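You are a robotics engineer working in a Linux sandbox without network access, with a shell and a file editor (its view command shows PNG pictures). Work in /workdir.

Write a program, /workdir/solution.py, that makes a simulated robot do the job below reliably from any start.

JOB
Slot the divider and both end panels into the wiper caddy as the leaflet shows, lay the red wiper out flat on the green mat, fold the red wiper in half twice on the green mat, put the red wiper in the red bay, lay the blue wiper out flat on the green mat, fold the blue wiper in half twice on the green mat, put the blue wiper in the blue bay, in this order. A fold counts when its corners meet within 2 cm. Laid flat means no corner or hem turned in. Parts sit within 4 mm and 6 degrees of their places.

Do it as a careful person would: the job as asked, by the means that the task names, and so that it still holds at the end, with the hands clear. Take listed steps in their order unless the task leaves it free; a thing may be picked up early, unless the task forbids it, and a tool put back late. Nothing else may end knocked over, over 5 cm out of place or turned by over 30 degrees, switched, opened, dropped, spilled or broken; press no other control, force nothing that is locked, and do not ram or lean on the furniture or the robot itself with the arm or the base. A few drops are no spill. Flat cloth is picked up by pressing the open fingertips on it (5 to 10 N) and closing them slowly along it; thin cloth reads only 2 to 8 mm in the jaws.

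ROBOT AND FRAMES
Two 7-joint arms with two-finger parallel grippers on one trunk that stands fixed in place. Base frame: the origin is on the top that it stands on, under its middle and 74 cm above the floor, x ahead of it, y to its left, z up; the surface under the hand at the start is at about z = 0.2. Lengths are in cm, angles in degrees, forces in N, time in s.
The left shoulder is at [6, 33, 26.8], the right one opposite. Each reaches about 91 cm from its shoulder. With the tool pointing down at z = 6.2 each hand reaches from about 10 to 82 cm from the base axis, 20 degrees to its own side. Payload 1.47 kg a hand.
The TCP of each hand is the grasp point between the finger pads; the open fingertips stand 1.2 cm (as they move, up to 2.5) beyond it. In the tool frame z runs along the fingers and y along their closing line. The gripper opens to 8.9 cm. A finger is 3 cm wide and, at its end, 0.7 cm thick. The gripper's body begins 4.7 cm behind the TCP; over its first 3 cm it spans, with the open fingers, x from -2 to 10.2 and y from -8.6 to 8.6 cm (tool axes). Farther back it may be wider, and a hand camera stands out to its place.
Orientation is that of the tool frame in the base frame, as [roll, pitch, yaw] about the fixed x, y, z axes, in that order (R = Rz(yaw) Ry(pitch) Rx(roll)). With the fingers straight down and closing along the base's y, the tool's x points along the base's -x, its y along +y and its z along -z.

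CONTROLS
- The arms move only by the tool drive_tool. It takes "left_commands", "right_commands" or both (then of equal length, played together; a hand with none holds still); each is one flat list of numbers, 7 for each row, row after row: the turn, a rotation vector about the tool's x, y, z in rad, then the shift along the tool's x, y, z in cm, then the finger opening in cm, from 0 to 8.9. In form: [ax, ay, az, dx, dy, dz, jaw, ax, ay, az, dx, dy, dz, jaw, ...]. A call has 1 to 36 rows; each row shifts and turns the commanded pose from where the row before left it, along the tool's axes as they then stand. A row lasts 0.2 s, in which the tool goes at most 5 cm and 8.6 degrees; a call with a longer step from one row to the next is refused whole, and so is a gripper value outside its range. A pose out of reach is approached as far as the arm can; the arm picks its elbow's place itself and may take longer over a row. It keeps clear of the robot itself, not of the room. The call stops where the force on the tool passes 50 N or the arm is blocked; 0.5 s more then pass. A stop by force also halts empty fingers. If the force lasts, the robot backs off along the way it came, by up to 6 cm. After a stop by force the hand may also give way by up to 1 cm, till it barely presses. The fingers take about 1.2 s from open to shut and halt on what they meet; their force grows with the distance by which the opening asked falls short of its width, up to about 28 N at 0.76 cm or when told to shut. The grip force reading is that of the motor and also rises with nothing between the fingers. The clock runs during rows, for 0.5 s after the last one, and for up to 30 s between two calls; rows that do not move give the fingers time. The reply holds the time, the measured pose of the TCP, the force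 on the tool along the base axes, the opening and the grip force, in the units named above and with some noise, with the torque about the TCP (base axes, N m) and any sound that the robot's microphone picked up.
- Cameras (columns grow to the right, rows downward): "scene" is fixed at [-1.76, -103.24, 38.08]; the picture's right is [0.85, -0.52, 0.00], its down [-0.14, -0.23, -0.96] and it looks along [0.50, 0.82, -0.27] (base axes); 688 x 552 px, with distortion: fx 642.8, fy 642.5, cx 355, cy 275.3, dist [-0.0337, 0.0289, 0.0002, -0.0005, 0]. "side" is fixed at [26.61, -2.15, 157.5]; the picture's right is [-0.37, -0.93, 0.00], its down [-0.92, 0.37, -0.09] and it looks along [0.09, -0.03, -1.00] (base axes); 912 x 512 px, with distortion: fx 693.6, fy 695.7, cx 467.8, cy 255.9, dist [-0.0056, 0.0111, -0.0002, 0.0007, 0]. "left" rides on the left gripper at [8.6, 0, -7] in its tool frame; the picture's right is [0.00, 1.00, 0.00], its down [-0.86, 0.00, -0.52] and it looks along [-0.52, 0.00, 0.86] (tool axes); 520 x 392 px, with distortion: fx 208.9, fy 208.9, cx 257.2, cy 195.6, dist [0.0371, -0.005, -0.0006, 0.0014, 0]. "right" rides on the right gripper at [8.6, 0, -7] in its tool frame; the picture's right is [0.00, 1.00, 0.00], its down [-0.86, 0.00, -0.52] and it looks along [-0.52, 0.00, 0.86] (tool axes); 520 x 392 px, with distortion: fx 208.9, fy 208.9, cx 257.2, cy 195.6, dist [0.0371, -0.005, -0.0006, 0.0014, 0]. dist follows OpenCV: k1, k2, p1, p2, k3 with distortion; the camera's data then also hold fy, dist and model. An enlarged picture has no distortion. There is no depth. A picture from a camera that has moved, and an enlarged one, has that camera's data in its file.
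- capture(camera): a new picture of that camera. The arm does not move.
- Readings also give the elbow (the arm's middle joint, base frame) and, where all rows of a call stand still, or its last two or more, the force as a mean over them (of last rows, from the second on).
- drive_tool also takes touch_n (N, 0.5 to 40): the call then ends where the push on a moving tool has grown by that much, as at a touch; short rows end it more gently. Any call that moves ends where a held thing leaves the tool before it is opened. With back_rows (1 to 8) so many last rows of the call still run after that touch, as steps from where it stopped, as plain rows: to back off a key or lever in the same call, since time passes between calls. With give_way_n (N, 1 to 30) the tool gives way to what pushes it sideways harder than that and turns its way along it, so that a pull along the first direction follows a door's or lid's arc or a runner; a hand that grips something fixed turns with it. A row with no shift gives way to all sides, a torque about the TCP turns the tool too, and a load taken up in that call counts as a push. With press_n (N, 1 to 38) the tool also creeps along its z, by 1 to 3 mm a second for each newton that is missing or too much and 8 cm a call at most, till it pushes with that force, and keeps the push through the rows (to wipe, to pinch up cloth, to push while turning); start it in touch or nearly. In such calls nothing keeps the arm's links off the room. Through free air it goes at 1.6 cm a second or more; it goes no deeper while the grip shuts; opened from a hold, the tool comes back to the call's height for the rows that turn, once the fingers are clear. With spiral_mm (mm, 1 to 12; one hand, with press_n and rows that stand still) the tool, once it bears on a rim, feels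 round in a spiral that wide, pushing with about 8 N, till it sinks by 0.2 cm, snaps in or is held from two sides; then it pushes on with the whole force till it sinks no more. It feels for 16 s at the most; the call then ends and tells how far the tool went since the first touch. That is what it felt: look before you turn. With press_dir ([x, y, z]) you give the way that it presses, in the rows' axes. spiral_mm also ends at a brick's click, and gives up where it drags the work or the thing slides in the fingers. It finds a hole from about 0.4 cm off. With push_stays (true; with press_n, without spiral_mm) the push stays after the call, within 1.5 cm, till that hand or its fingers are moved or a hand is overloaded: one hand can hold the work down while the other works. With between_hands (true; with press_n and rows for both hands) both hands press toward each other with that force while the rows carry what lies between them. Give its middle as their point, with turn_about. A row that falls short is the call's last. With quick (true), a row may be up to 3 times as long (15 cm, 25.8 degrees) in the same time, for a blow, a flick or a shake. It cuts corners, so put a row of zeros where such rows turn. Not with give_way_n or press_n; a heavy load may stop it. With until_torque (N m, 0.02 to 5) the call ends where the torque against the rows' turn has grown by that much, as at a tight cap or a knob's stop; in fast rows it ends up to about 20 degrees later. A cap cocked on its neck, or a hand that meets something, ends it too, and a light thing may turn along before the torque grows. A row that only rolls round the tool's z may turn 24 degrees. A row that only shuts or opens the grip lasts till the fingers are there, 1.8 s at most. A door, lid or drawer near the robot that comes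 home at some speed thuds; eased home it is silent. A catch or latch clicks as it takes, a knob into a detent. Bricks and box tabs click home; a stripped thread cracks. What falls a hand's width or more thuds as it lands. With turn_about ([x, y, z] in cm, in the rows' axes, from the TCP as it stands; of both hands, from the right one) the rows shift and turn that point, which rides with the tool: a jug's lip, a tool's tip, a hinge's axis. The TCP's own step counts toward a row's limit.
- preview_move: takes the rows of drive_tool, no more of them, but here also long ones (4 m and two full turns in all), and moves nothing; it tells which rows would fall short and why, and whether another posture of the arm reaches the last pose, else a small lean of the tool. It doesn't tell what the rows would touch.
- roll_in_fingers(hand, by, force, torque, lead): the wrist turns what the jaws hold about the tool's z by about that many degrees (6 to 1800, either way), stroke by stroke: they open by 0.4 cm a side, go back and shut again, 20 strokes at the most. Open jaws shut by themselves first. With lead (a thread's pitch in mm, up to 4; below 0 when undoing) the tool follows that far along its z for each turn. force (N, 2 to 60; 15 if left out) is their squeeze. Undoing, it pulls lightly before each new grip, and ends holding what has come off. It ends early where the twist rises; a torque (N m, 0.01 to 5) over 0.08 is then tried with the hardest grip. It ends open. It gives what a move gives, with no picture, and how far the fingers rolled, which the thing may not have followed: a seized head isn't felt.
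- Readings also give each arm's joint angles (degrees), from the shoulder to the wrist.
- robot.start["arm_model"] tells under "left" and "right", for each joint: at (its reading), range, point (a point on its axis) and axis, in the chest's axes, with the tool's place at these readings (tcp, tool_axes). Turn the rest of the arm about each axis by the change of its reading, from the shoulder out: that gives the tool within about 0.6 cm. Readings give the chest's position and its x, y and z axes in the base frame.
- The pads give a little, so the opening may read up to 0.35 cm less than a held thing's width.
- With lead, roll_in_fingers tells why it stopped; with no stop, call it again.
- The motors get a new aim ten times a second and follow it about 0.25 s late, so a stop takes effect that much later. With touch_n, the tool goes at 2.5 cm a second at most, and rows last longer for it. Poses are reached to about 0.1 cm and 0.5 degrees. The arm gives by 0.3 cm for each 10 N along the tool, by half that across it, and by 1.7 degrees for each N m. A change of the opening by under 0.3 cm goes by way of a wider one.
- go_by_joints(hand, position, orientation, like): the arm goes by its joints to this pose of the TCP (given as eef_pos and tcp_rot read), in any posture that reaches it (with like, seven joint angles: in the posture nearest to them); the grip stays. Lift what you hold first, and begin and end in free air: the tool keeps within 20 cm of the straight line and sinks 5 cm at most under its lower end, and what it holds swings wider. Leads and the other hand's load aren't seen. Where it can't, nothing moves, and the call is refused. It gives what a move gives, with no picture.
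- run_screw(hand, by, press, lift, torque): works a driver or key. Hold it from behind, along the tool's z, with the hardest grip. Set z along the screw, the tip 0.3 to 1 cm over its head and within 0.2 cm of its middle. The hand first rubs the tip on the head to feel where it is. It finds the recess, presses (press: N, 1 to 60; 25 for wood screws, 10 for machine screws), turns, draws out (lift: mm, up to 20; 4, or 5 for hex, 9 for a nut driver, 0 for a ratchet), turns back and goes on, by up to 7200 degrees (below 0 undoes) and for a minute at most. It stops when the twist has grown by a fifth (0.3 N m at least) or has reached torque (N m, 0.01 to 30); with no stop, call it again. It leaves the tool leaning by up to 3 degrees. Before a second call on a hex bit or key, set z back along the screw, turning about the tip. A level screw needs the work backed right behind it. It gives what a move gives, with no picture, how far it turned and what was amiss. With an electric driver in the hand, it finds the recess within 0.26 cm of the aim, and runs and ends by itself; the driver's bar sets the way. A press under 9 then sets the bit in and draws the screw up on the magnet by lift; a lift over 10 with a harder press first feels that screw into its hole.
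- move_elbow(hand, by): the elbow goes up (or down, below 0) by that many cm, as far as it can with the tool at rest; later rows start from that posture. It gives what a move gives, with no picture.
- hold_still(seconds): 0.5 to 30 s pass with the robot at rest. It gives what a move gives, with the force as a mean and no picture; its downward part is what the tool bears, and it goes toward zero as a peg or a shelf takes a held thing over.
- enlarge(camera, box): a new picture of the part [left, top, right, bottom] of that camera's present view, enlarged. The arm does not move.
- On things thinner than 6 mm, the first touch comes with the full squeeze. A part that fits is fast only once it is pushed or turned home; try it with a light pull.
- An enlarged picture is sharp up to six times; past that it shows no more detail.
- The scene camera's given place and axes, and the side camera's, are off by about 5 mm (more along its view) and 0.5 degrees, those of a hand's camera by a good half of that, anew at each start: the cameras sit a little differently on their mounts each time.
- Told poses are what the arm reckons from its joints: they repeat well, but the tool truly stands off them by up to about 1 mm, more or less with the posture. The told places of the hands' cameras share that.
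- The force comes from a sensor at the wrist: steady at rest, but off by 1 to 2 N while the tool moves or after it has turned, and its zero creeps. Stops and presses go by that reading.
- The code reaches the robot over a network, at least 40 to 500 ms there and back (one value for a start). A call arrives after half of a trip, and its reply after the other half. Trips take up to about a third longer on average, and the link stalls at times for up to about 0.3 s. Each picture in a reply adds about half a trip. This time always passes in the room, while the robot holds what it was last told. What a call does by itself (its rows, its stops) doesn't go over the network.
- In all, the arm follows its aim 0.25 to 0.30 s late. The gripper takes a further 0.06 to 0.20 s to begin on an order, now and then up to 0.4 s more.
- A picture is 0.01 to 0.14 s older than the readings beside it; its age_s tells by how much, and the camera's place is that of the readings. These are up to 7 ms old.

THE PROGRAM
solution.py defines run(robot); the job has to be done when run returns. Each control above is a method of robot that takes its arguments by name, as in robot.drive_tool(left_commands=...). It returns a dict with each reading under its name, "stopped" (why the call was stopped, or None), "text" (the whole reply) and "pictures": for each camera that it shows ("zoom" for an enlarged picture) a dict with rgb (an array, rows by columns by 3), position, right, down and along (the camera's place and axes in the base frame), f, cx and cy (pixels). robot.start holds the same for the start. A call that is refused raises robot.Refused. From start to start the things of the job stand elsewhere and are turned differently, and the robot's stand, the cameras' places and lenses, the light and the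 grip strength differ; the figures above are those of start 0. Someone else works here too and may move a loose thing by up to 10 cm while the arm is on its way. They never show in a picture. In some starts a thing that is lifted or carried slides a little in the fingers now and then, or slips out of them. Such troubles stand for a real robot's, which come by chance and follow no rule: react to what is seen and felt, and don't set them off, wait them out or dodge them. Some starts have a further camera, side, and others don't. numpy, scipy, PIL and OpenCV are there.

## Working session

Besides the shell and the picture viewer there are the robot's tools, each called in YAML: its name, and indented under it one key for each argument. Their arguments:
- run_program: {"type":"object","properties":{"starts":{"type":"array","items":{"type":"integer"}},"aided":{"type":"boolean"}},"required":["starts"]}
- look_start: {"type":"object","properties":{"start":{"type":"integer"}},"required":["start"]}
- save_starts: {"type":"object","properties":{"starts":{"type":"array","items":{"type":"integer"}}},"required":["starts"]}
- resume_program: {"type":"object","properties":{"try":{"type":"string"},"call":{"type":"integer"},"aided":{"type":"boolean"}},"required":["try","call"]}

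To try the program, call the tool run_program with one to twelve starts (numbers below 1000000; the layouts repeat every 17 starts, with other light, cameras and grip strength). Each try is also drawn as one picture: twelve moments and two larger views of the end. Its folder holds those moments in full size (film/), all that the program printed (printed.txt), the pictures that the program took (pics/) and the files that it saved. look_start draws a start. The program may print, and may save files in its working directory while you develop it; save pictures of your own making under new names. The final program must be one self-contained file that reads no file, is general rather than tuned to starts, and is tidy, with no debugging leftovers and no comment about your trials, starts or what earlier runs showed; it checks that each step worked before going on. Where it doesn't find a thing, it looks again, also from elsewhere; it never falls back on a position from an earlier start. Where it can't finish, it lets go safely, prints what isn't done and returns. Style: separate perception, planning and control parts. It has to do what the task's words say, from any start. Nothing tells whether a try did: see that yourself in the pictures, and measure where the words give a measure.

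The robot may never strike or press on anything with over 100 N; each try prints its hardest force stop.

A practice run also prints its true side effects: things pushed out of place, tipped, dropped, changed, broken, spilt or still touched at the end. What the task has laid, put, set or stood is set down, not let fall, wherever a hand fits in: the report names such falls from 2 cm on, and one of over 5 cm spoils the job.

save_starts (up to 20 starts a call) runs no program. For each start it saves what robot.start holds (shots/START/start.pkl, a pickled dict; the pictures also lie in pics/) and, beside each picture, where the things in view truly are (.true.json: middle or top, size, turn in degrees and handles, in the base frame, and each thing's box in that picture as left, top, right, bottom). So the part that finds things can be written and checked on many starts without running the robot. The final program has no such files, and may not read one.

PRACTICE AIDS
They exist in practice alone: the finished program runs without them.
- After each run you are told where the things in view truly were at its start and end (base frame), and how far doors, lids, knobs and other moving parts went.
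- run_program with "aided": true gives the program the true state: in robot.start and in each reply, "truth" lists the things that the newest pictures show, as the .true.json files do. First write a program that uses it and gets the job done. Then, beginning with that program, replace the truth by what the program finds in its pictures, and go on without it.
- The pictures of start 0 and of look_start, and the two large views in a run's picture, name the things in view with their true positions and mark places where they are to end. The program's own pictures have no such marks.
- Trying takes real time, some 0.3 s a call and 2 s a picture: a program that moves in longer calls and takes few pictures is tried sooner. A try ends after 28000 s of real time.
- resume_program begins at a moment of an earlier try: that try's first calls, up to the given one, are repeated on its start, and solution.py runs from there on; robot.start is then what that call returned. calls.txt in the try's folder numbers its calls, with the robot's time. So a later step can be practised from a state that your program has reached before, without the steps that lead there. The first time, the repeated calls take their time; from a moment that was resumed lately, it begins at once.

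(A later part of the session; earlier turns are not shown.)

```bash
cd /workdir; cat src/f_rig.py
```

```text
# ---------------------------------------------------------------- control: arms and cameras

ZOOM_BOX = [90, 0, 430, 256]
PINCH_PRESS, STROKE_PRESS = 7.0, 4.0


def rows_of(poses):
    rows = []
    for a, b in zip(poses, poses[1:]):
        back = attitude(a).inv()
        rows += [*(back * attitude(b)).as_rotvec(), *back.apply(b[:3] - a[:3]), np.clip(b[6], 0, OPEN)]
    return [float(value) for value in rows]


class Rig:
    """Moves the arms through poses, and takes pictures."""

    def __init__(self, robot):
        self.robot, self.reply, self.at = robot, robot.start, {}
        self.errors = {hand: np.zeros(6) for hand in HANDS}
        self.eyes = [hand for hand in ("right", "left") if is_usable(robot.start["pictures"][hand])]
        for hand in HANDS:
            self.locate(hand, min(OPEN, self.opening(hand)))

    def joints(self, hand):
        return self.reply[hand + "_joint angles"]

    def locate(self, hand, jaw):
        """Take up where a hand is; the last joint tells how its wrist is wound."""
        yaw = azimuth(hand, self.reply[hand + "_eef_pos"]) + SIDE[hand] * (180 + self.joints(hand)[6])
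        self.at[hand] = pose((0, 0), 0, yaw, jaw)
        self.at[hand] = self.measured(hand)

    def measured(self, hand):
        rotation = Rotation.from_euler("xyz", self.reply[hand + "_tcp_rot"], degrees=True)
        return pose_from(self.reply[hand + "_eef_pos"], rotation, self.at[hand])

    def opening(self, hand):
        return self.reply[hand + "_opening"]

    def wrench(self, hand):
        """The force (N) and the torque (N cm) on a tool."""
        return np.array([self.reply[hand + "_force"], 100 * np.asarray(self.reply[hand + "_moment"])])

    def holds(self, hand):
        return self.at[hand][6] == 0 and self.opening(hand) > 0.08

    def steps(self, paths, speed, turn, rows=0):
        """The paths, cut into steps that the hands take together."""
        poses = {hand: [self.at[hand]] for hand in paths}
        for goals in zip(*(np.atleast_2d(path) for path in paths.values())):
            gaps = [goal - poses[hand][-1] for hand, goal in zip(paths, goals)]
            count = max(max(norm(gap[:3]) / speed, (abs(gap[3]) + norm(gap[4:6])) / turn, abs(gap[6]) / OPEN) for gap in gaps)
            count = max(rows, int(np.ceil(count - 1e-3)))
            for hand, gap, goal in zip(paths, gaps, goals):
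                poses[hand] += [goal - gap * k / count for k in reversed(range(count))]
        return {hand: path if len(path) > 1 else path * 2 for hand, path in poses.items()}

    def apart(self, paths):
        """How near the arms come to each other on the paths; starting out from nearer than usual is allowed for."""
        poses = self.steps(paths, speed=4.0, turn=15.0)
        gaps = [clearance({**self.at, **dict(zip(poses, step))}) for step in zip(*poses.values())]
        return min(gaps) + max(0.0, ARMS_APART + 0.3 - gaps[0])

    def can(self, paths):
        """Whether the arms reach all of the paths without meeting each other."""
        if self.apart(paths) < ARMS_APART:
            return False
        poses = self.steps(paths, speed=40.0, turn=70.0)
        try:
            reply = self.robot.preview_move(**{hand + "_commands": rows_of(poses[hand][:37]) for hand in paths})
        except self.robot.Refused:
            return False
        return "fall short" not in reply["text"]

    def move(self, paths, **options):
        """Follow the paths; tells whether a wanted touch ended the move. Only what is being carried must stay in the fingers."""
        goals = {hand: np.atleast_2d(path)[-1] for hand, path in paths.items()}
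        try:
            return self.follow(paths, **options)
        except Slipped:
            if "press_n" not in options and any(goal[6] == 0 for goal in goals.values()):
                raise
            return self.follow(goals, **options)

    def follow(self, paths, speed=4.5, turn=8.0, rows=0, **options):
        if self.apart(paths) < ARMS_APART / 2:
            raise Trouble("the arms would come too close to each other")
        poses = self.steps(paths, speed, turn, rows)
        for first in range(0, len(next(iter(poses.values()))) - 1, 36):
            part = {hand: poses[hand][first:first + 37] for hand in paths}
            try:
                self.reply = self.robot.drive_tool(**{hand + "_commands": rows_of(part[hand]) for hand in part}, **options)
            except self.robot.Refused as refusal:
                raise Trouble(f"a move was refused: {refusal}") from refusal
            stopped, missed = self.reply["stopped"], False
            for hand in part:
                self.at[hand] = part[hand][-1].copy()
                there = self.measured(hand)
                off = norm(there[:3] - self.at[hand][:3]) > 1.2 or norm(there[3:6] - self.at[hand][3:6]) > 6
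                missed |= off and "press_n" not in options
                if stopped or off or "press_n" in options:
                    self.at[hand] = there
            if stopped and "left the tool" in stopped:
                raise Slipped(stopped)
            if stopped and "touch_n" in options:
                return True
            if stopped or missed:
                raise Trouble(stopped or "a pose was out of reach")
        return False

    def shift(self, hands, xy=(0.0, 0.0), dz=0.0, z=None, jaw=None, **options):
        return self.move({hand: moved(self.at[hand], xy, dz, z, jaw) for hand in hands}, **options)

    def routes(self, goals, height=TRAVEL_HEIGHT):
        """Paths to the goals: straight, or by way of each arm's own side where that keeps the arms apart."""
        options = [{hand: route(hand, self.at[hand], goal, height, aside) for hand, goal in goals.items()}
                   for aside in (0.0, 14.0)]
        return max(options, key=lambda paths: round(min(self.apart(paths), ARMS_APART + 2), 1))

    def straighten(self, goals):
        """Bring empty arms that have drifted, or have far to turn, into their natural posture, wound for their goals."""
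        hands = [hand for hand, goal in goals.items()
                 if abs(self.joints(hand)[2]) > 30 or abs(winding(hand, goal) - winding(hand, self.at[hand])) > 70]
        if not hands or any(self.at[hand][6] == 0 for hand in HANDS):
            return
        high = perches(self.at)
        self.move({hand: [moved(self.at[hand], z=max(self.at[hand][2], TRAVEL_HEIGHT)), high[hand]]
                   for hand in (HANDS if self.at["left"][1] - self.at["right"][1] < 36 else hands)})
        for hand in hands:
            p = wound_like(hand, high[hand], goals[hand])
            with contextlib.suppress(self.robot.Refused):
                self.reply = self.robot.go_by_joints(hand=hand, position=p[:3].tolist(), like=list(map(float, natural_posture(hand, p))),
                                                     orientation=attitude(p).as_euler("xyz", degrees=True).tolist())
                self.locate(hand, p[6])
                if not self.reply["stopped"] and norm(self.at[hand] - p) < 2.0:
                    self.at[hand] = p

    def travel(self, goals, height=TRAVEL_HEIGHT):
        self.straighten(goals)
        self.move(self.routes(goals, height))

    def make_room(self, hand, places):
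        """Take the other hand out of the way if it is near any of the places."""
        other = OTHER[hand]
        nearest = max(SIDE[other] * place[1] for place in [self.at[hand], *places])
        if SIDE[other] * self.at[other][1] - nearest < 30 and norm(self.at[other][:2] - resting(other)[:2]) > 3:
            self.move(self.routes({other: resting(other, np.clip(winding(other, self.at[other]), -110, 110))}))

    def prepare(self, paths):
        """Get ready to go down to where the paths begin; tells whether the hands get there and along them."""
        if len(paths) == 1:
            self.make_room(*next(iter(paths.items())))
        elif min(clearance(dict(zip(paths, step))) for step in zip(*paths.values())) < ARMS_APART:
            return False
        above = {hand: moved(path[0], dz=6.0) for hand, path in paths.items()}
        self.straighten(above)
        return self.can({hand: way + paths[hand] for hand, way in self.routes(above).items()})

    def view(self, hand, box=ZOOM_BOX):
        if box is None:
            return View(self.robot.capture(camera=hand)["pictures"][hand], hand, self.errors[hand])
        return View(self.robot.enlarge(camera=hand, box=list(box))["pictures"]["zoom"], hand, self.errors[hand])

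    def look(self, table, target, height, yaws=(0, 90, 180, 270), hands=HANDS, box=ZOOM_BOX):
        """A picture of a place from above, by the camera that gets there most easily."""
        options = []
        for hand, yaw in itertools.product([h for h in self.eyes if h in hands] or self.eyes, yaws):
            p = viewpoint(hand, np.asarray(target, float), height, yaw)
            if table.suits(hand, [p]):
                cost = (norm(p[:3] - self.at[hand][:3]) / 20 + abs(p[3] - self.at[hand][3]) / 40
                        + abs(norm(p[4:6]) - LOOK_PITCH) / 2 + max(0, twist(hand, p) - 130) / 10)
                options.append((cost, hand, p))
        for _, hand, p in sorted(options, key=lambda option: option[0]):
            self.make_room(hand, [p])
            self.straighten({hand: p})
            if self.can(self.routes({hand: p})):
                self.move(self.routes({hand: p}))
                self.shift([hand])
                return self.view(hand, box)
        raise Trouble("no camera gets a view of the place")

    # ------------------------------------------------------------ control: panels in the fingers

    def take_panel(self, hand, grip):
        self.travel({hand: moved(grip, dz=7.0)})
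        if self.move({hand: grip}, speed=1.0, touch_n=8.0):
            raise Trouble("the fingers met something at a panel")
        self.shift([hand], jaw=0.0)
        self.shift([hand], rows=2)
        if not self.holds(hand):
            raise Trouble("the fingers missed a panel")

    def release_panel(self, hand):
        self.shift([hand], jaw=2.5, rows=5)
        self.shift([hand], dz=9.0)

    def carry_panel(self, hand, goal, height):
        """Carry the held panel over to a pose and lower it there; tells whether it met something on the way down."""
        self.move({hand: route(hand, self.at[hand], goal, height)[:-1]}, speed=2.5, turn=6.0)
        self.shift([hand], rows=2)
        return self.move({hand: goal}, speed=0.5, touch_n=5.0)

    def slot_panel(self, hand, way):
        """Take the held panel along its way into a slot; tells whether it got all the way down."""
        if self.carry_panel(hand, way[0], way[-1][2] + 1.0 + CARRY_OVER) or self.move({hand: way[1]}, speed=0.3, touch_n=4.0):
            return False
        free, bottom = self.wrench(hand), way[-1]
        self.move({hand: way[2]}, rows=4, touch_n=8.0)
        self.move({hand: way[3:5]}, turn=1.0)
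        for _ in range(5):
            self.move({hand: bottom}, speed=0.4, touch_n=7.0)
            to_go = self.at[hand][2] - bottom[2] - 1.0
            if not 0.4 < to_go < 3.9:
                break
            ease = np.clip(0.02 * (self.wrench(hand) - free)[0, :2], -0.15, 0.15)
            self.shift([hand], ease, dz=0.1)
            bottom = moved(self.at[hand], z=bottom[2])
        return to_go < 0.8

    def stand_panel(self, hand, place):
        """Stand the held panel on the table again."""
        self.carry_panel(hand, moved(place, dz=3.0, jaw=0.0), place[2] + CARRY_OVER)
        self.move({hand: moved(place, dz=-1.0, jaw=0.0)}, speed=0.4, touch_n=8.0)
        self.release_panel(hand)

    def right_panel(self, hand, path):
        """Feel for the raised edge of a toppled panel's foot, and press it down along its path; tells whether it was there."""
        self.travel({hand: moved(path[0], dz=7.0)})
        self.move({hand: moved(path[0], dz=1.5)}, speed=1.5, touch_n=6.0)
        felt = self.move({hand: moved(path[0], dz=-1.0)}, speed=0.25, touch_n=3.0) and self.at[hand][2] < path[0][2] + 1.0
        if felt:
            self.shift([hand], rows=3, press_n=STROKE_PRESS)
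            self.move({hand: [moved(p, dz=self.at[hand][2] - path[0][2]) for p in path[1:]]}, rows=4, press_n=STROKE_PRESS)
        back = attitude(path[0]).apply([0, 0, -9.0])
        self.shift([hand], back[:2], dz=back[2], speed=1.5)
        return felt

    # ------------------------------------------------------------ control: cloth in the fingers

    def press(self, grips, force):
        """Lower the fingertips onto the cloth and press. Feeling for the touch also sets the force readings to zero."""
        self.move({hand: moved(p, dz=2.0) for hand, p in grips.items()}, speed=2.0)
        self.move(grips, speed=0.5, touch_n=force)
        self.shift(grips, rows=3, press_n=force)

    def touch_down(self, grips, force=PINCH_PRESS):
        self.travel({hand: moved(p, dz=6.0) for hand, p in grips.items()})
        self.press(grips, force)

    def shut(self, hands):
        """Shut the fingers along the cloth and lift a little; gives the hands that hold nothing."""
        with contextlib.suppress(Trouble):
            self.shift(hands, dz=-0.01, jaw=0.0, rows=9, press_n=PINCH_PRESS)
        return self.empty_handed(hands)

    def empty_handed(self, hands):
        with contextlib.suppress(Trouble):
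            self.shift(hands, jaw=0.0, rows=2)
        with contextlib.suppress(Trouble):
            self.shift(hands, dz=1.2, jaw=0.0, rows=3)
        return [hand for hand in hands if not self.holds(hand)]

    def pinch(self, grips, outward):
        """Pinch up the cloth; a hand that comes up empty tries again a little farther in."""
        for deeper, wider in ((0.0, 0.0), (0.5, -0.6), (1.6, 1.4)):
            self.touch_down({hand: moved(p, -deeper * outward[hand], jaw=p[6] + wider) for hand, p in grips.items()})
            grips = {hand: grips[hand] for hand in self.shut(grips)}
            if not grips:
                return
            self.shift(grips, dz=2.0, jaw=3.0)
        raise Trouble("the pinch missed the cloth")

    def peel(self, paths, grips):
        """One hand pushes the upper hem in and rocks back onto the hem that this bares; then the other one sets down too."""
        (hand, (start, pushed, rocked, _)), (other, waiting) = paths.items()
        self.travel({hand: moved(start, dz=6.0), other: waiting[0]})
        self.press({hand: start}, STROKE_PRESS)
        rise = self.at[hand][2] - start[2]
        self.move({hand: moved(pushed, dz=rise)}, rows=4, press_n=STROKE_PRESS)
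        self.move({hand: moved(rocked, dz=rise)}, turn=3.0, press_n=STROKE_PRESS)
        self.move({other: waiting[-1]}, speed=2.0)
        self.move({other: grips[other]}, speed=0.5, touch_n=PINCH_PRESS)
        self.shift(HANDS, rows=3, press_n=PINCH_PRESS)

    def lay_over(self, paths, ahead):
        """Lift the pinched wiper till it hangs, lay it over and let it go."""
        self.move({hand: path[1:5] for hand, path in paths.items()}, speed=1.5, turn=5.0)
        self.shift(HANDS, rows=3)
        self.move({hand: path[5:] for hand, path in paths.items()}, speed=1.2)
        self.shift(HANDS, ahead, jaw=3.0, rows=5)
        self.shift(HANDS, dz=7.0)

    def sweep_up(self, paths):
        """Pinch with the inner fingers at rest, so that the outer ones push all layers of an edge up against them."""
        self.touch_down({hand: path[0] for hand, path in paths.items()})
        for stage in zip(*(path[1:] for path in paths.values())):
            self.move({hand: moved(p, z=self.at[hand][2]) for hand, p in zip(paths, stage)}, rows=11, press_n=PINCH_PRESS)
        if self.empty_handed(paths):
            raise Trouble("the pinch missed the cloth")

    def tauten(self, most, force=2.5):
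        """Draw the hands apart till the cloth between them pulls; gives how far each one went."""
        gap = self.at["left"][:2] - self.at["right"][:2]
        self.move({hand: moved(self.at[hand], SIDE[hand] * most * unit(gap)) for hand in HANDS}, speed=0.3, touch_n=force)
        if not all(self.holds(hand) for hand in HANDS):
            raise Trouble("the wiper slipped from a hand")
        return (norm(self.at["left"][:2] - self.at["right"][:2]) - norm(gap)) / 2 - 0.1

    def release_cloth(self, hands):
        self.shift(hands, jaw=3.0, rows=4)
        self.shift(hands, dz=6.0)

    def stroke(self, paths, rows=3):
        """Slide the fingertips along the cloth; a stroke that is cut short is left at that."""
        self.touch_down({hand: start for hand, (start, _) in paths.items()}, force=STROKE_PRESS)
        with contextlib.suppress(Trouble):
            self.move({hand: self.at[hand] + end - start for hand, (start, end) in paths.items()}, speed=0.5, rows=rows, press_n=STROKE_PRESS)
        self.shift(paths, dz=6.0)
```

```bash
cd /workdir; cat src/a_head.py; sed -n 1,260p src/e_plan.py
```

```text
"""Assemble the wiper caddy, then flatten, fold and stow the red and the blue wiper.

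Parts: geometry, perception (pictures to places), planning (places to poses),
control (poses to motion) and the job that ties them together. Units: cm, degrees, N.
"""
import contextlib
import itertools
from dataclasses import dataclass, field, replace

import cv2
import numpy as np
from scipy import ndimage, optimize
from scipy.spatial.transform import Rotation

# ---------------------------------------------------------------- robot and work pieces

HANDS = ("left", "right")
OTHER = {"left": "right", "right": "left"}
SIDE = {"left": 1, "right": -1}
SHOULDER = {"left": np.array([6.0, 33.0]), "right": np.array([6.0, -33.0])}
OPEN = 8.9
CAMERA_AT = np.array([8.6, 0.0, -7.0])
CAMERA_SLANT = 31.0

MAT_TOP = 0.2
CADDY_HALF = np.array([19.5, 9.3])
CADDY_FLOOR, CADDY_RIM = 0.6, 5.7
SLOT_PITCH = 17.8
BAY_AT = {"red": -8.9, "blue": 8.9}
LABEL_HALF = np.array([5.5, 6.5])
PANEL_HALF, FOOT_HALF = 8.9, np.array([7.5, 1.4])
PANEL_HEIGHT = {"divider": 5.0, "end panel": 8.5}
HANDLE_EDGES = (5.7, 7.5)
TOPPLED = (("divider", 105.0), ("end panel", 100.0), ("divider", 78.0), ("end panel", 80.0))
LEAFLET_SLOPE, LEAFLET_TOP, LEAFLET_SPAN = 0.58, 27.5, (-45.0, 2.5)
WIPER = 27.5


class Trouble(Exception):
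    """A step did not work out; the caller may look again and retry."""


class Slipped(Trouble):
    """Something has left the fingers."""


# ---------------------------------------------------------------- geometry

DOWN = Rotation.from_euler("xyz", [180, 0, 180], degrees=True)


def norm(v):
    return np.linalg.norm(v, axis=-1)


def unit(v):
    return v / np.maximum(norm(v), 1e-9)[..., None]


def across(v):
    """The vector a quarter turn to the left of v."""
    return np.stack([-v[..., 1], v[..., 0]], -1)


def heading(v):
    return np.degrees(np.arctan2(v[..., 1], v[..., 0]))


def along(angle):
    a = np.radians(angle)
    return np.stack([np.cos(a), np.sin(a)], -1)


def wrap(angle, period=360.0):
    return (angle + period / 2) % period - period / 2


def lift(xy, z):
    xy = np.asarray(xy, float)
    return np.concatenate([xy, np.broadcast_to(np.asarray(z, float), xy.shape[:-1])[..., None]], -1)


def fit_line(points):
    """A point on and the direction of the line through the points, outliers set aside."""
    dx, dy, x, y = cv2.fitLine(np.float32(points), cv2.DIST_HUBER, 0.05, 1e-3, 1e-3).ravel()
    return np.array([x, y], float), np.array([dx, dy], float)


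def crossing(a, b):
    (p, d), (q, e) = a, b
    return p + d * ((q - p) @ across(e)) / (d @ across(e) or 1e-9)


@dataclass
class Frame:
    """A place and a turn on the table."""
    origin: np.ndarray
    angle: float

    @property
    def axes(self):
        return np.array([along(self.angle), along(self.angle + 90)])

    def out(self, local):
        return self.origin + np.asarray(local, float) @ self.axes

    def into(self, points):
        return (np.asarray(points, float) - self.origin) @ self.axes.T


def pose(xy, z, yaw, jaw, tilt=(0.0, 0.0)):
    """[x, y, z, yaw, tilt x, tilt y, jaw]. At yaw 0 the camera is on the hand's -x side and
    the jaws close along y; yaw is not wrapped, so that it tells how the wrist is wound."""
    return np.array([xy[0], xy[1], z, yaw, tilt[0], tilt[1], jaw], float)


def leaning(direction, angle):
    """The tilt that takes the wrist toward a direction."""
    return across(np.asarray(direction, float)) * angle


def attitude(p):
    return (Rotation.from_rotvec([p[4], p[5], 0], degrees=True)
            * Rotation.from_euler("z", p[3], degrees=True) * DOWN)


def pose_from(position, rotation, like):
    """The pose of a measured tool, with the winding and the jaw of a known pose."""
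    finger = rotation.apply([0, 0, 1.0])
    axis = np.cross([0, 0, -1.0], finger)
    tilt = unit(axis) * np.degrees(np.arctan2(norm(axis), -finger[2]))
    x = (Rotation.from_rotvec(tilt, degrees=True).inv() * rotation * DOWN.inv()).apply([1.0, 0, 0])
    return pose(position, position[2], like[3] + wrap(heading(x) - like[3]), like[6], tilt)


def moved(p, xy=(0.0, 0.0), dz=0.0, z=None, jaw=None):
    q = p.copy()
    q[:2] += xy
    q[2] = q[2] + dz if z is None else z
    if jaw is not None:
        q[6] = jaw
    return q


# ---------------------------------------------------------------- planning: reach and room

TRAVEL_HEIGHT, PERCH_HEIGHT = 15.0, 34.0
MOST_TWIST, ARMS_APART = 163.0, 2.4
TIP_ON_CLOTH = 2.9
LOOK_PITCH = 12.0


def azimuth(hand, xy):
    return float(heading(np.asarray(xy[:2]) - SHOULDER[hand]))


def wound(hand, xy, yaw):
    """The count of a yaw that lies in the middle turn of the wrist at a place."""
    middle = azimuth(hand, xy) + 180 * SIDE[hand]
    return middle + wrap(yaw - middle)


def winding(hand, p):
    """The angle of the wrist's last joint at a pose, with the arm in its natural posture."""
    return SIDE[hand] * (p[3] - azimuth(hand, p)) - 180


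def twist(hand, p):
    return abs(winding(hand, p))


def natural_posture(hand, p):
    return [-SIDE[hand] * azimuth(hand, p), -30.0, 0.0, 140.0, 0.0, 70.0, winding(hand, p)]


def strain(hand, p):
    """By how much a pose is too far (above 0) or too near (below 0) for the arm."""
    finger = attitude(p).apply([0, 0, 1.0])
    wrist = p[:3] - 26.9 * finger - lift(SHOULDER[hand], 26.8)
    sideways = wrist - (wrist @ finger) * finger
    far = norm(wrist - 7.6 * unit(sideways)) - 62.5
    return max(far, 0.0) + min(norm(wrist[:2]) - 19.0, norm(wrist) - 23.0, 0.0)


def eased(hand, p):
    """The pose, leaned toward or away from the shoulder as far as the arm needs."""
    q = p.copy()
    for _ in range(15):
        excess = strain(hand, q)
        if excess == 0:
            break
        q[4:6] += leaning(along(azimuth(hand, p)), -3 * np.sign(excess))
    return q


def hand_points(p):
    """Points on the outside of the hand."""
    tip, body = p[6] / 2 + 0.7, 6.3 + 0.26 * p[6]
    half = [(1.5, tip, 2.4), (-1.5, tip, 2.4), (1.8, tip + 2.6, -1.5), (-1.8, tip + 2.6, -1.5),
            (2, body, -4.7), (-2, body, -4.7), (10.2, 2.5, -4.7), (12, 2.5, -8),
            (4, 6.5, -12), (-4, 6.5, -12), (7, 7, -24), (-7, 7, -24)]
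    return p[:3] + attitude(p).apply([(x, y * s, z) for x, y, z in half for s in (-1, 1)])


def arm_balls(hand, p):
    """Centres and radii of balls that enclose the hand, the wrist and half of the forearm."""
    body, shoulder = 3.0 + 0.26 * p[6], lift(SHOULDER[hand], 26.8)
    balls = np.array([(0, 0, 0, 1.6 + p[6] / 2), (0, body, -6.5, 3.4), (0, -body, -6.5, 3.4), (4.5, 0, -7, 3.2),
                      (9, 0, -7.5, 3.2), (0, 0, -13, 5.2), (0, 0, -19, 5.2), (0, 0, -25, 5.2)])
    centres = p[:3] + attitude(p).apply(balls[:, :3])
    finger, back = unit(p[:3] - centres[-1]), shoulder - centres[-1]
    wrist = centres[-1] + 7.6 * unit(back - (back @ finger) * finger)
    elbow = (wrist + shoulder) / 2 + [0, 0, np.sqrt(max(0.0, 32.5 ** 2 - norm(wrist - shoulder) ** 2 / 4))]
    return np.vstack([centres, wrist + np.outer([0, 0.25, 0.5], elbow - wrist)]), np.append(balls[:, 3], [5.5] * 3)


def clearance(poses):
    """The least distance between the two arms at these poses."""
    (a, ra), (b, rb) = (arm_balls(hand, poses[hand]) for hand in HANDS)
    return (norm(a[:, None] - b) - ra[:, None] - rb).min()


def fouls(p, points, margin=0.4):
    """Whether any of the points lies in the hand."""
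    x, y, z = attitude(p).inv().apply(points - p[:3]).T
    tip = p[6] / 2 + 0.7
    half = np.interp(-z, [-2.5, 1.5, 4.7], [tip, tip + 2.6, 6.3 + 0.26 * p[6]])
    body = (z < 2.5 + margin) & (np.abs(x) < 2 + margin) & (np.abs(y) < half + margin)
    return bool((body | ((z < margin - 4.7) & (x > 0) & (x < 12) & (np.abs(y) < 2.5 + margin))).any())


@dataclass
class Table:
    """What is known of the work place."""
    caddy: Frame = None
    mat: Mat = None
    sighted: dict = field(default_factory=dict)

    def in_leaflet(self, points, margin=0.6):
        local = self.mat.frame.into(points[..., :2])
        behind = local[..., 0] - self.mat.depth(local[..., 1]) - LEAFLET_SLOPE * points[..., 2]
        return ((behind > -margin) & (points[..., 2] < LEAFLET_TOP + margin)
                & (local[..., 1] > LEAFLET_SPAN[0]) & (local[..., 1] < LEAFLET_SPAN[1]))

    def in_caddy(self, points, margin=0.6):
        local = np.abs(self.caddy.into(points[..., :2]))
        height = np.where(local[..., 0] > SLOT_PITCH - 2, CADDY_FLOOR + PANEL_HEIGHT["end panel"], CADDY_RIM)
        return (local < CADDY_HALF + margin).all(-1) & (points[..., 2] < height + margin)

    def roomy(self, p, caddy=True):
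        """Whether the hand at this pose is clear of the leaflet and the caddy."""
        points = hand_points(p)
        return not ((self.mat and self.in_leaflet(points).any())
                    or (caddy and self.caddy and self.in_caddy(points).any()))

    def beside_caddy(self, xy):
        """Whether loose things of the job may lie at a place."""
        local = self.caddy.into(xy)
        return ((local[..., 1] > CADDY_HALF[1] + 1) & (local[..., 0] > -42) & (local[..., 0] < 32)
                & ~self.in_leaflet(lift(xy, 0.0), margin=0.0))

    def free_span(self):
        """The free stretch of the mat along its y."""
        wall = self.mat.frame.into(self.caddy.out([[-CADDY_HALF[0], CADDY_HALF[1]], CADDY_HALF]))
        return wall[:, 1].max(), 0.0

    def spot(self, width=WIPER):
        """Where a wiper is to lie open, as nearly between the arms as can be, and half the mat's depth there."""
        low, high = self.free_span()
        y = max(min(self.mat.frame.into([30.0, 0.0])[1], high - width / 2 - 1.5), low + 22.5)
        depth = min(self.mat.depth(y - WIPER / 2), self.mat.depth(y + WIPER / 2))
        return Frame(self.mat.frame.out([depth / 2, y]), self.mat.frame.angle), depth / 2

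    def on_mat(self, outline):
        """The share of an outline's area that lies on the mat."""
        local = self.mat.frame.into(outline.points)
        return area_of(np.clip(local, [0.0, -np.inf], [np.inf, 0.0])) / area_of(local)

    def bay(self, colour, turn=0.0):
        return Frame(self.caddy.out([BAY_AT[colour], 0.0]), self.caddy.angle + turn)

    def lane(self, colour):
        """The places along the way into a bay, which keep the wiper off the leaflet, and that way's frame."""
        bay, ahead = self.bay(colour, -90), np.array([stage[0] for stage in BAY_WAY])
        x, y = self.mat.frame.into(bay.out([-16.0, 0.0]))
        aside = min(0.0, self.mat.depth(y) - WIPER / 4 - x)
        return bay.out(np.stack([ahead, aside * np.interp(ahead, [-16.0, -4.0, 4.0], [1.0, 0.0, -0.2])], -1)), bay

    def suits(self, hand, poses):
        """Whether the hand has room at all of the poses, and its wrist the turn."""
        return all(self.roomy(p) and twist(hand, p) < MOST_TWIST for p in poses)


def viewpoint(hand, target, height, yaw):
    """A pose from which the hand's camera looks down on a place, from aside if the arm needs that."""
    back = -along(azimuth(hand, target))
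    upright = attitude(pose(target, 0, yaw, OPEN, leaning(along(yaw), LOOK_PITCH)))
    for aside in (0, 4, -4, 8, -8, 12, -12, 16, 20, 25, 30, 35):
        rotation = Rotation.from_rotvec(lift(leaning(back, np.degrees(np.arctan2(aside, height))), 0), degrees=True) * upright
        position = lift(target + aside * back, height) - rotation.apply(CAMERA_AT)
        p = pose_from(position, rotation, pose(target, 0, wound(hand, position, yaw), OPEN))
        if strain(hand, p) == 0:
            break
    return p


def resting(hand, turn=0.0):
    xy = SHOULDER[hand] + [34.0, 28.0 * SIDE[hand]]
    return pose(xy, 32.0, azimuth(hand, xy) + (180 + turn) * SIDE[hand], OPEN)


def outside(hand, p, radius):
    """The pose, moved away from the arm's base till it is at least so far from it."""
    offset = p[:2] - SHOULDER[hand]
    return moved(p, max(0.0, radius - norm(offset)) * unit(offset))


def perches(poses):
    """Poses in free air near the present ones, far enough apart for the arms to change their posture."""
    places = {hand: SHOULDER[hand] + np.clip(norm(p[:2] - SHOULDER[hand]), 28, 44) * along(azimuth(hand, p))
              for hand, p in poses.items()}
    lack = max(0.0, 36.0 - (places["left"][1] - places["right"][1])) / 2
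    high = {hand: outside(hand, pose(places[hand] + [0.0, SIDE[hand] * lack], PERCH_HEIGHT, 0.0, p[6]), 28.0)
            for hand, p in poses.items()}
    return {hand: wound_like(hand, high[hand], p) for hand, p in poses.items()}


def wound_like(hand, p, other):
    """The pose, turned so that the wrist is wound as at another one."""
    return pose(p, p[2], other[3] + azimuth(hand, p) - azimuth(hand, other), p[6], p[4:6])


def route(hand, start, goal, height=TRAVEL_HEIGHT, aside=0.0):
    """Up, out to the arm's own side if asked, round its base and down: always six poses."""
    up, over = moved(start, z=max(start[2], height)), moved(goal, z=max(goal[2], height))
    radius = min(norm(up[:2] - SHOULDER[hand]), norm(over[:2] - SHOULDER[hand]), 30.0)
    away, beside = (outside(hand, moved(p, (0.0, SIDE[hand] * aside)), radius) for p in (up, over))
    for p, near in ((away, up), (beside, over)):
        p[3] += azimuth(hand, p) - azimuth(hand, near) if twist(hand, p) > max(160, twist(hand, near)) else 0.0
    return [up, away, outside(hand, (away + beside) / 2, radius), beside, over, goal]


# ---------------------------------------------------------------- planning: panels

SLOTS = (("divider", 0.0), ("end panel", SLOT_PITCH), ("end panel", -SLOT_PITCH))
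GRIP_DEPTH = {"divider": 0.5, "end panel": 2.0}
PANEL_JAW, CARRY_OVER = 3.0, 9.8
PANEL_HOLDS = ((0, 0.0), (12, 0.0), (-12, 0.0), (24, 1.2), (-20, -0.8), (34, 2.2), (12, 4.5), (24, 5.0), (36, 5.5),
               (-12, -4.5), (48, 6.5))


def panel_grip(hand, panel, flip, pitch, offset):
    yaw = wound(hand, panel.frame.origin, panel.frame.angle + flip)
    depth = GRIP_DEPTH[panel.kind] * (1.0 if pitch < 30 else 0.6)
    return pose(panel.frame.origin + offset * along(yaw), panel.top - depth, yaw, PANEL_JAW, leaning(along(yaw), pitch))


def seated(table, kind, slot):
    return Panel(kind, Frame(table.caddy.out([slot, 0.0]), table.caddy.angle + 90), CADDY_FLOOR)


def way_into_slot(place, goal, end):
    """Dip one lower corner of the panel into the slot, draw it up to the wall, level the panel and lower it."""
    u = end * along(goal.frame.angle)
    corner, rim, way = lift(goal.frame.origin + PANEL_HALF * u, goal.floor), CADDY_RIM - CADDY_FLOOR, []
    for angle, slide, height in ((6, -0.35, rim + 1.0), (6, -0.35, rim - 0.6), (6, 0.18, rim - 0.6),
                                 (0, 0.2, rim - 0.6), (0, 0.0, rim - 0.9), (0, 0.0, -1.0)):
        turn = Rotation.from_rotvec(lift(leaning(u, angle), 0), degrees=True)
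        position = corner + turn.apply(place[:3] - corner) + lift(slide * u, height)
        way.append(pose_from(position, turn * attitude(place), moved(place, jaw=0.0)))
    return way


def set_aside(table, panel, others):
    """The panel as it would stand at the freest place of the mat."""
    mat, (low, high) = table.mat.frame, table.free_span()
    places = [Panel(panel.kind, Frame(mat.out([x, y]), mat.angle + turn))
              for x in (11.0, 17.0) for y in np.arange(low + 12, high - 8, 4.0) for turn in (0, 90)]
    return max(places, key=lambda place: min(15.0, *map(place.distance, others)) - norm(place.frame.origin - panel.frame.origin) / 20)


def transfers(table, panel, goal, others):
    """Ways to take a panel to a goal, as (hand, flip at the pick, flip at the goal, pitch, offset), easiest first."""
    ways = []
    for hand, take, put, (pitch, offset) in itertools.product(HANDS, (0, 180), (0, 180), PANEL_HOLDS):
        ends = panel_grip(hand, panel, take, pitch, offset), panel_grip(hand, goal, put, pitch, offset)
        if (all(table.roomy(p, caddy=False) and twist(hand, p) < 160 and abs(strain(hand, p)) < 4 for p in ends)
                and not any(fouls(ends[0], other.ridge()) for other in others)):
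            cost = (abs(pitch) / 6 + abs(offset) / 2 + abs(ends[0][3] - ends[1][3]) / 90 + 3 * (hand == "left")
                    + sum(abs(strain(hand, p)) + max(0, twist(hand, p) - 110) / 15 for p in ends))
            ways.append((cost, (hand, take, put, pitch, offset)))
    return [way for _, way in sorted(ways, key=lambda way: way[0])]


def righting_ways(panel):
    """One hand and its path that presses the raised edge of a toppled panel's foot back and down, till the panel stands."""
    back, jaw, options = -panel.frame.axes[1], 6.0, []
    for hand, (flip, lean) in itertools.product(HANDS, ((90, 12.0), (-90, 18.0))):
        yaw, path = wound(hand, panel.frame.origin, panel.frame.angle + flip), []
        for tilt in np.radians(np.linspace(panel.tilt, 5.0, 7)):
            p = pose(panel.frame.origin + (2 * FOOT_HALF[1] * np.cos(tilt) - 0.2 * np.sin(tilt)) * back,
                     panel.floor + 2 * FOOT_HALF[1] * np.sin(tilt) + 0.2 * max(0.0, np.cos(tilt)), yaw, jaw, leaning(back, lean))
```

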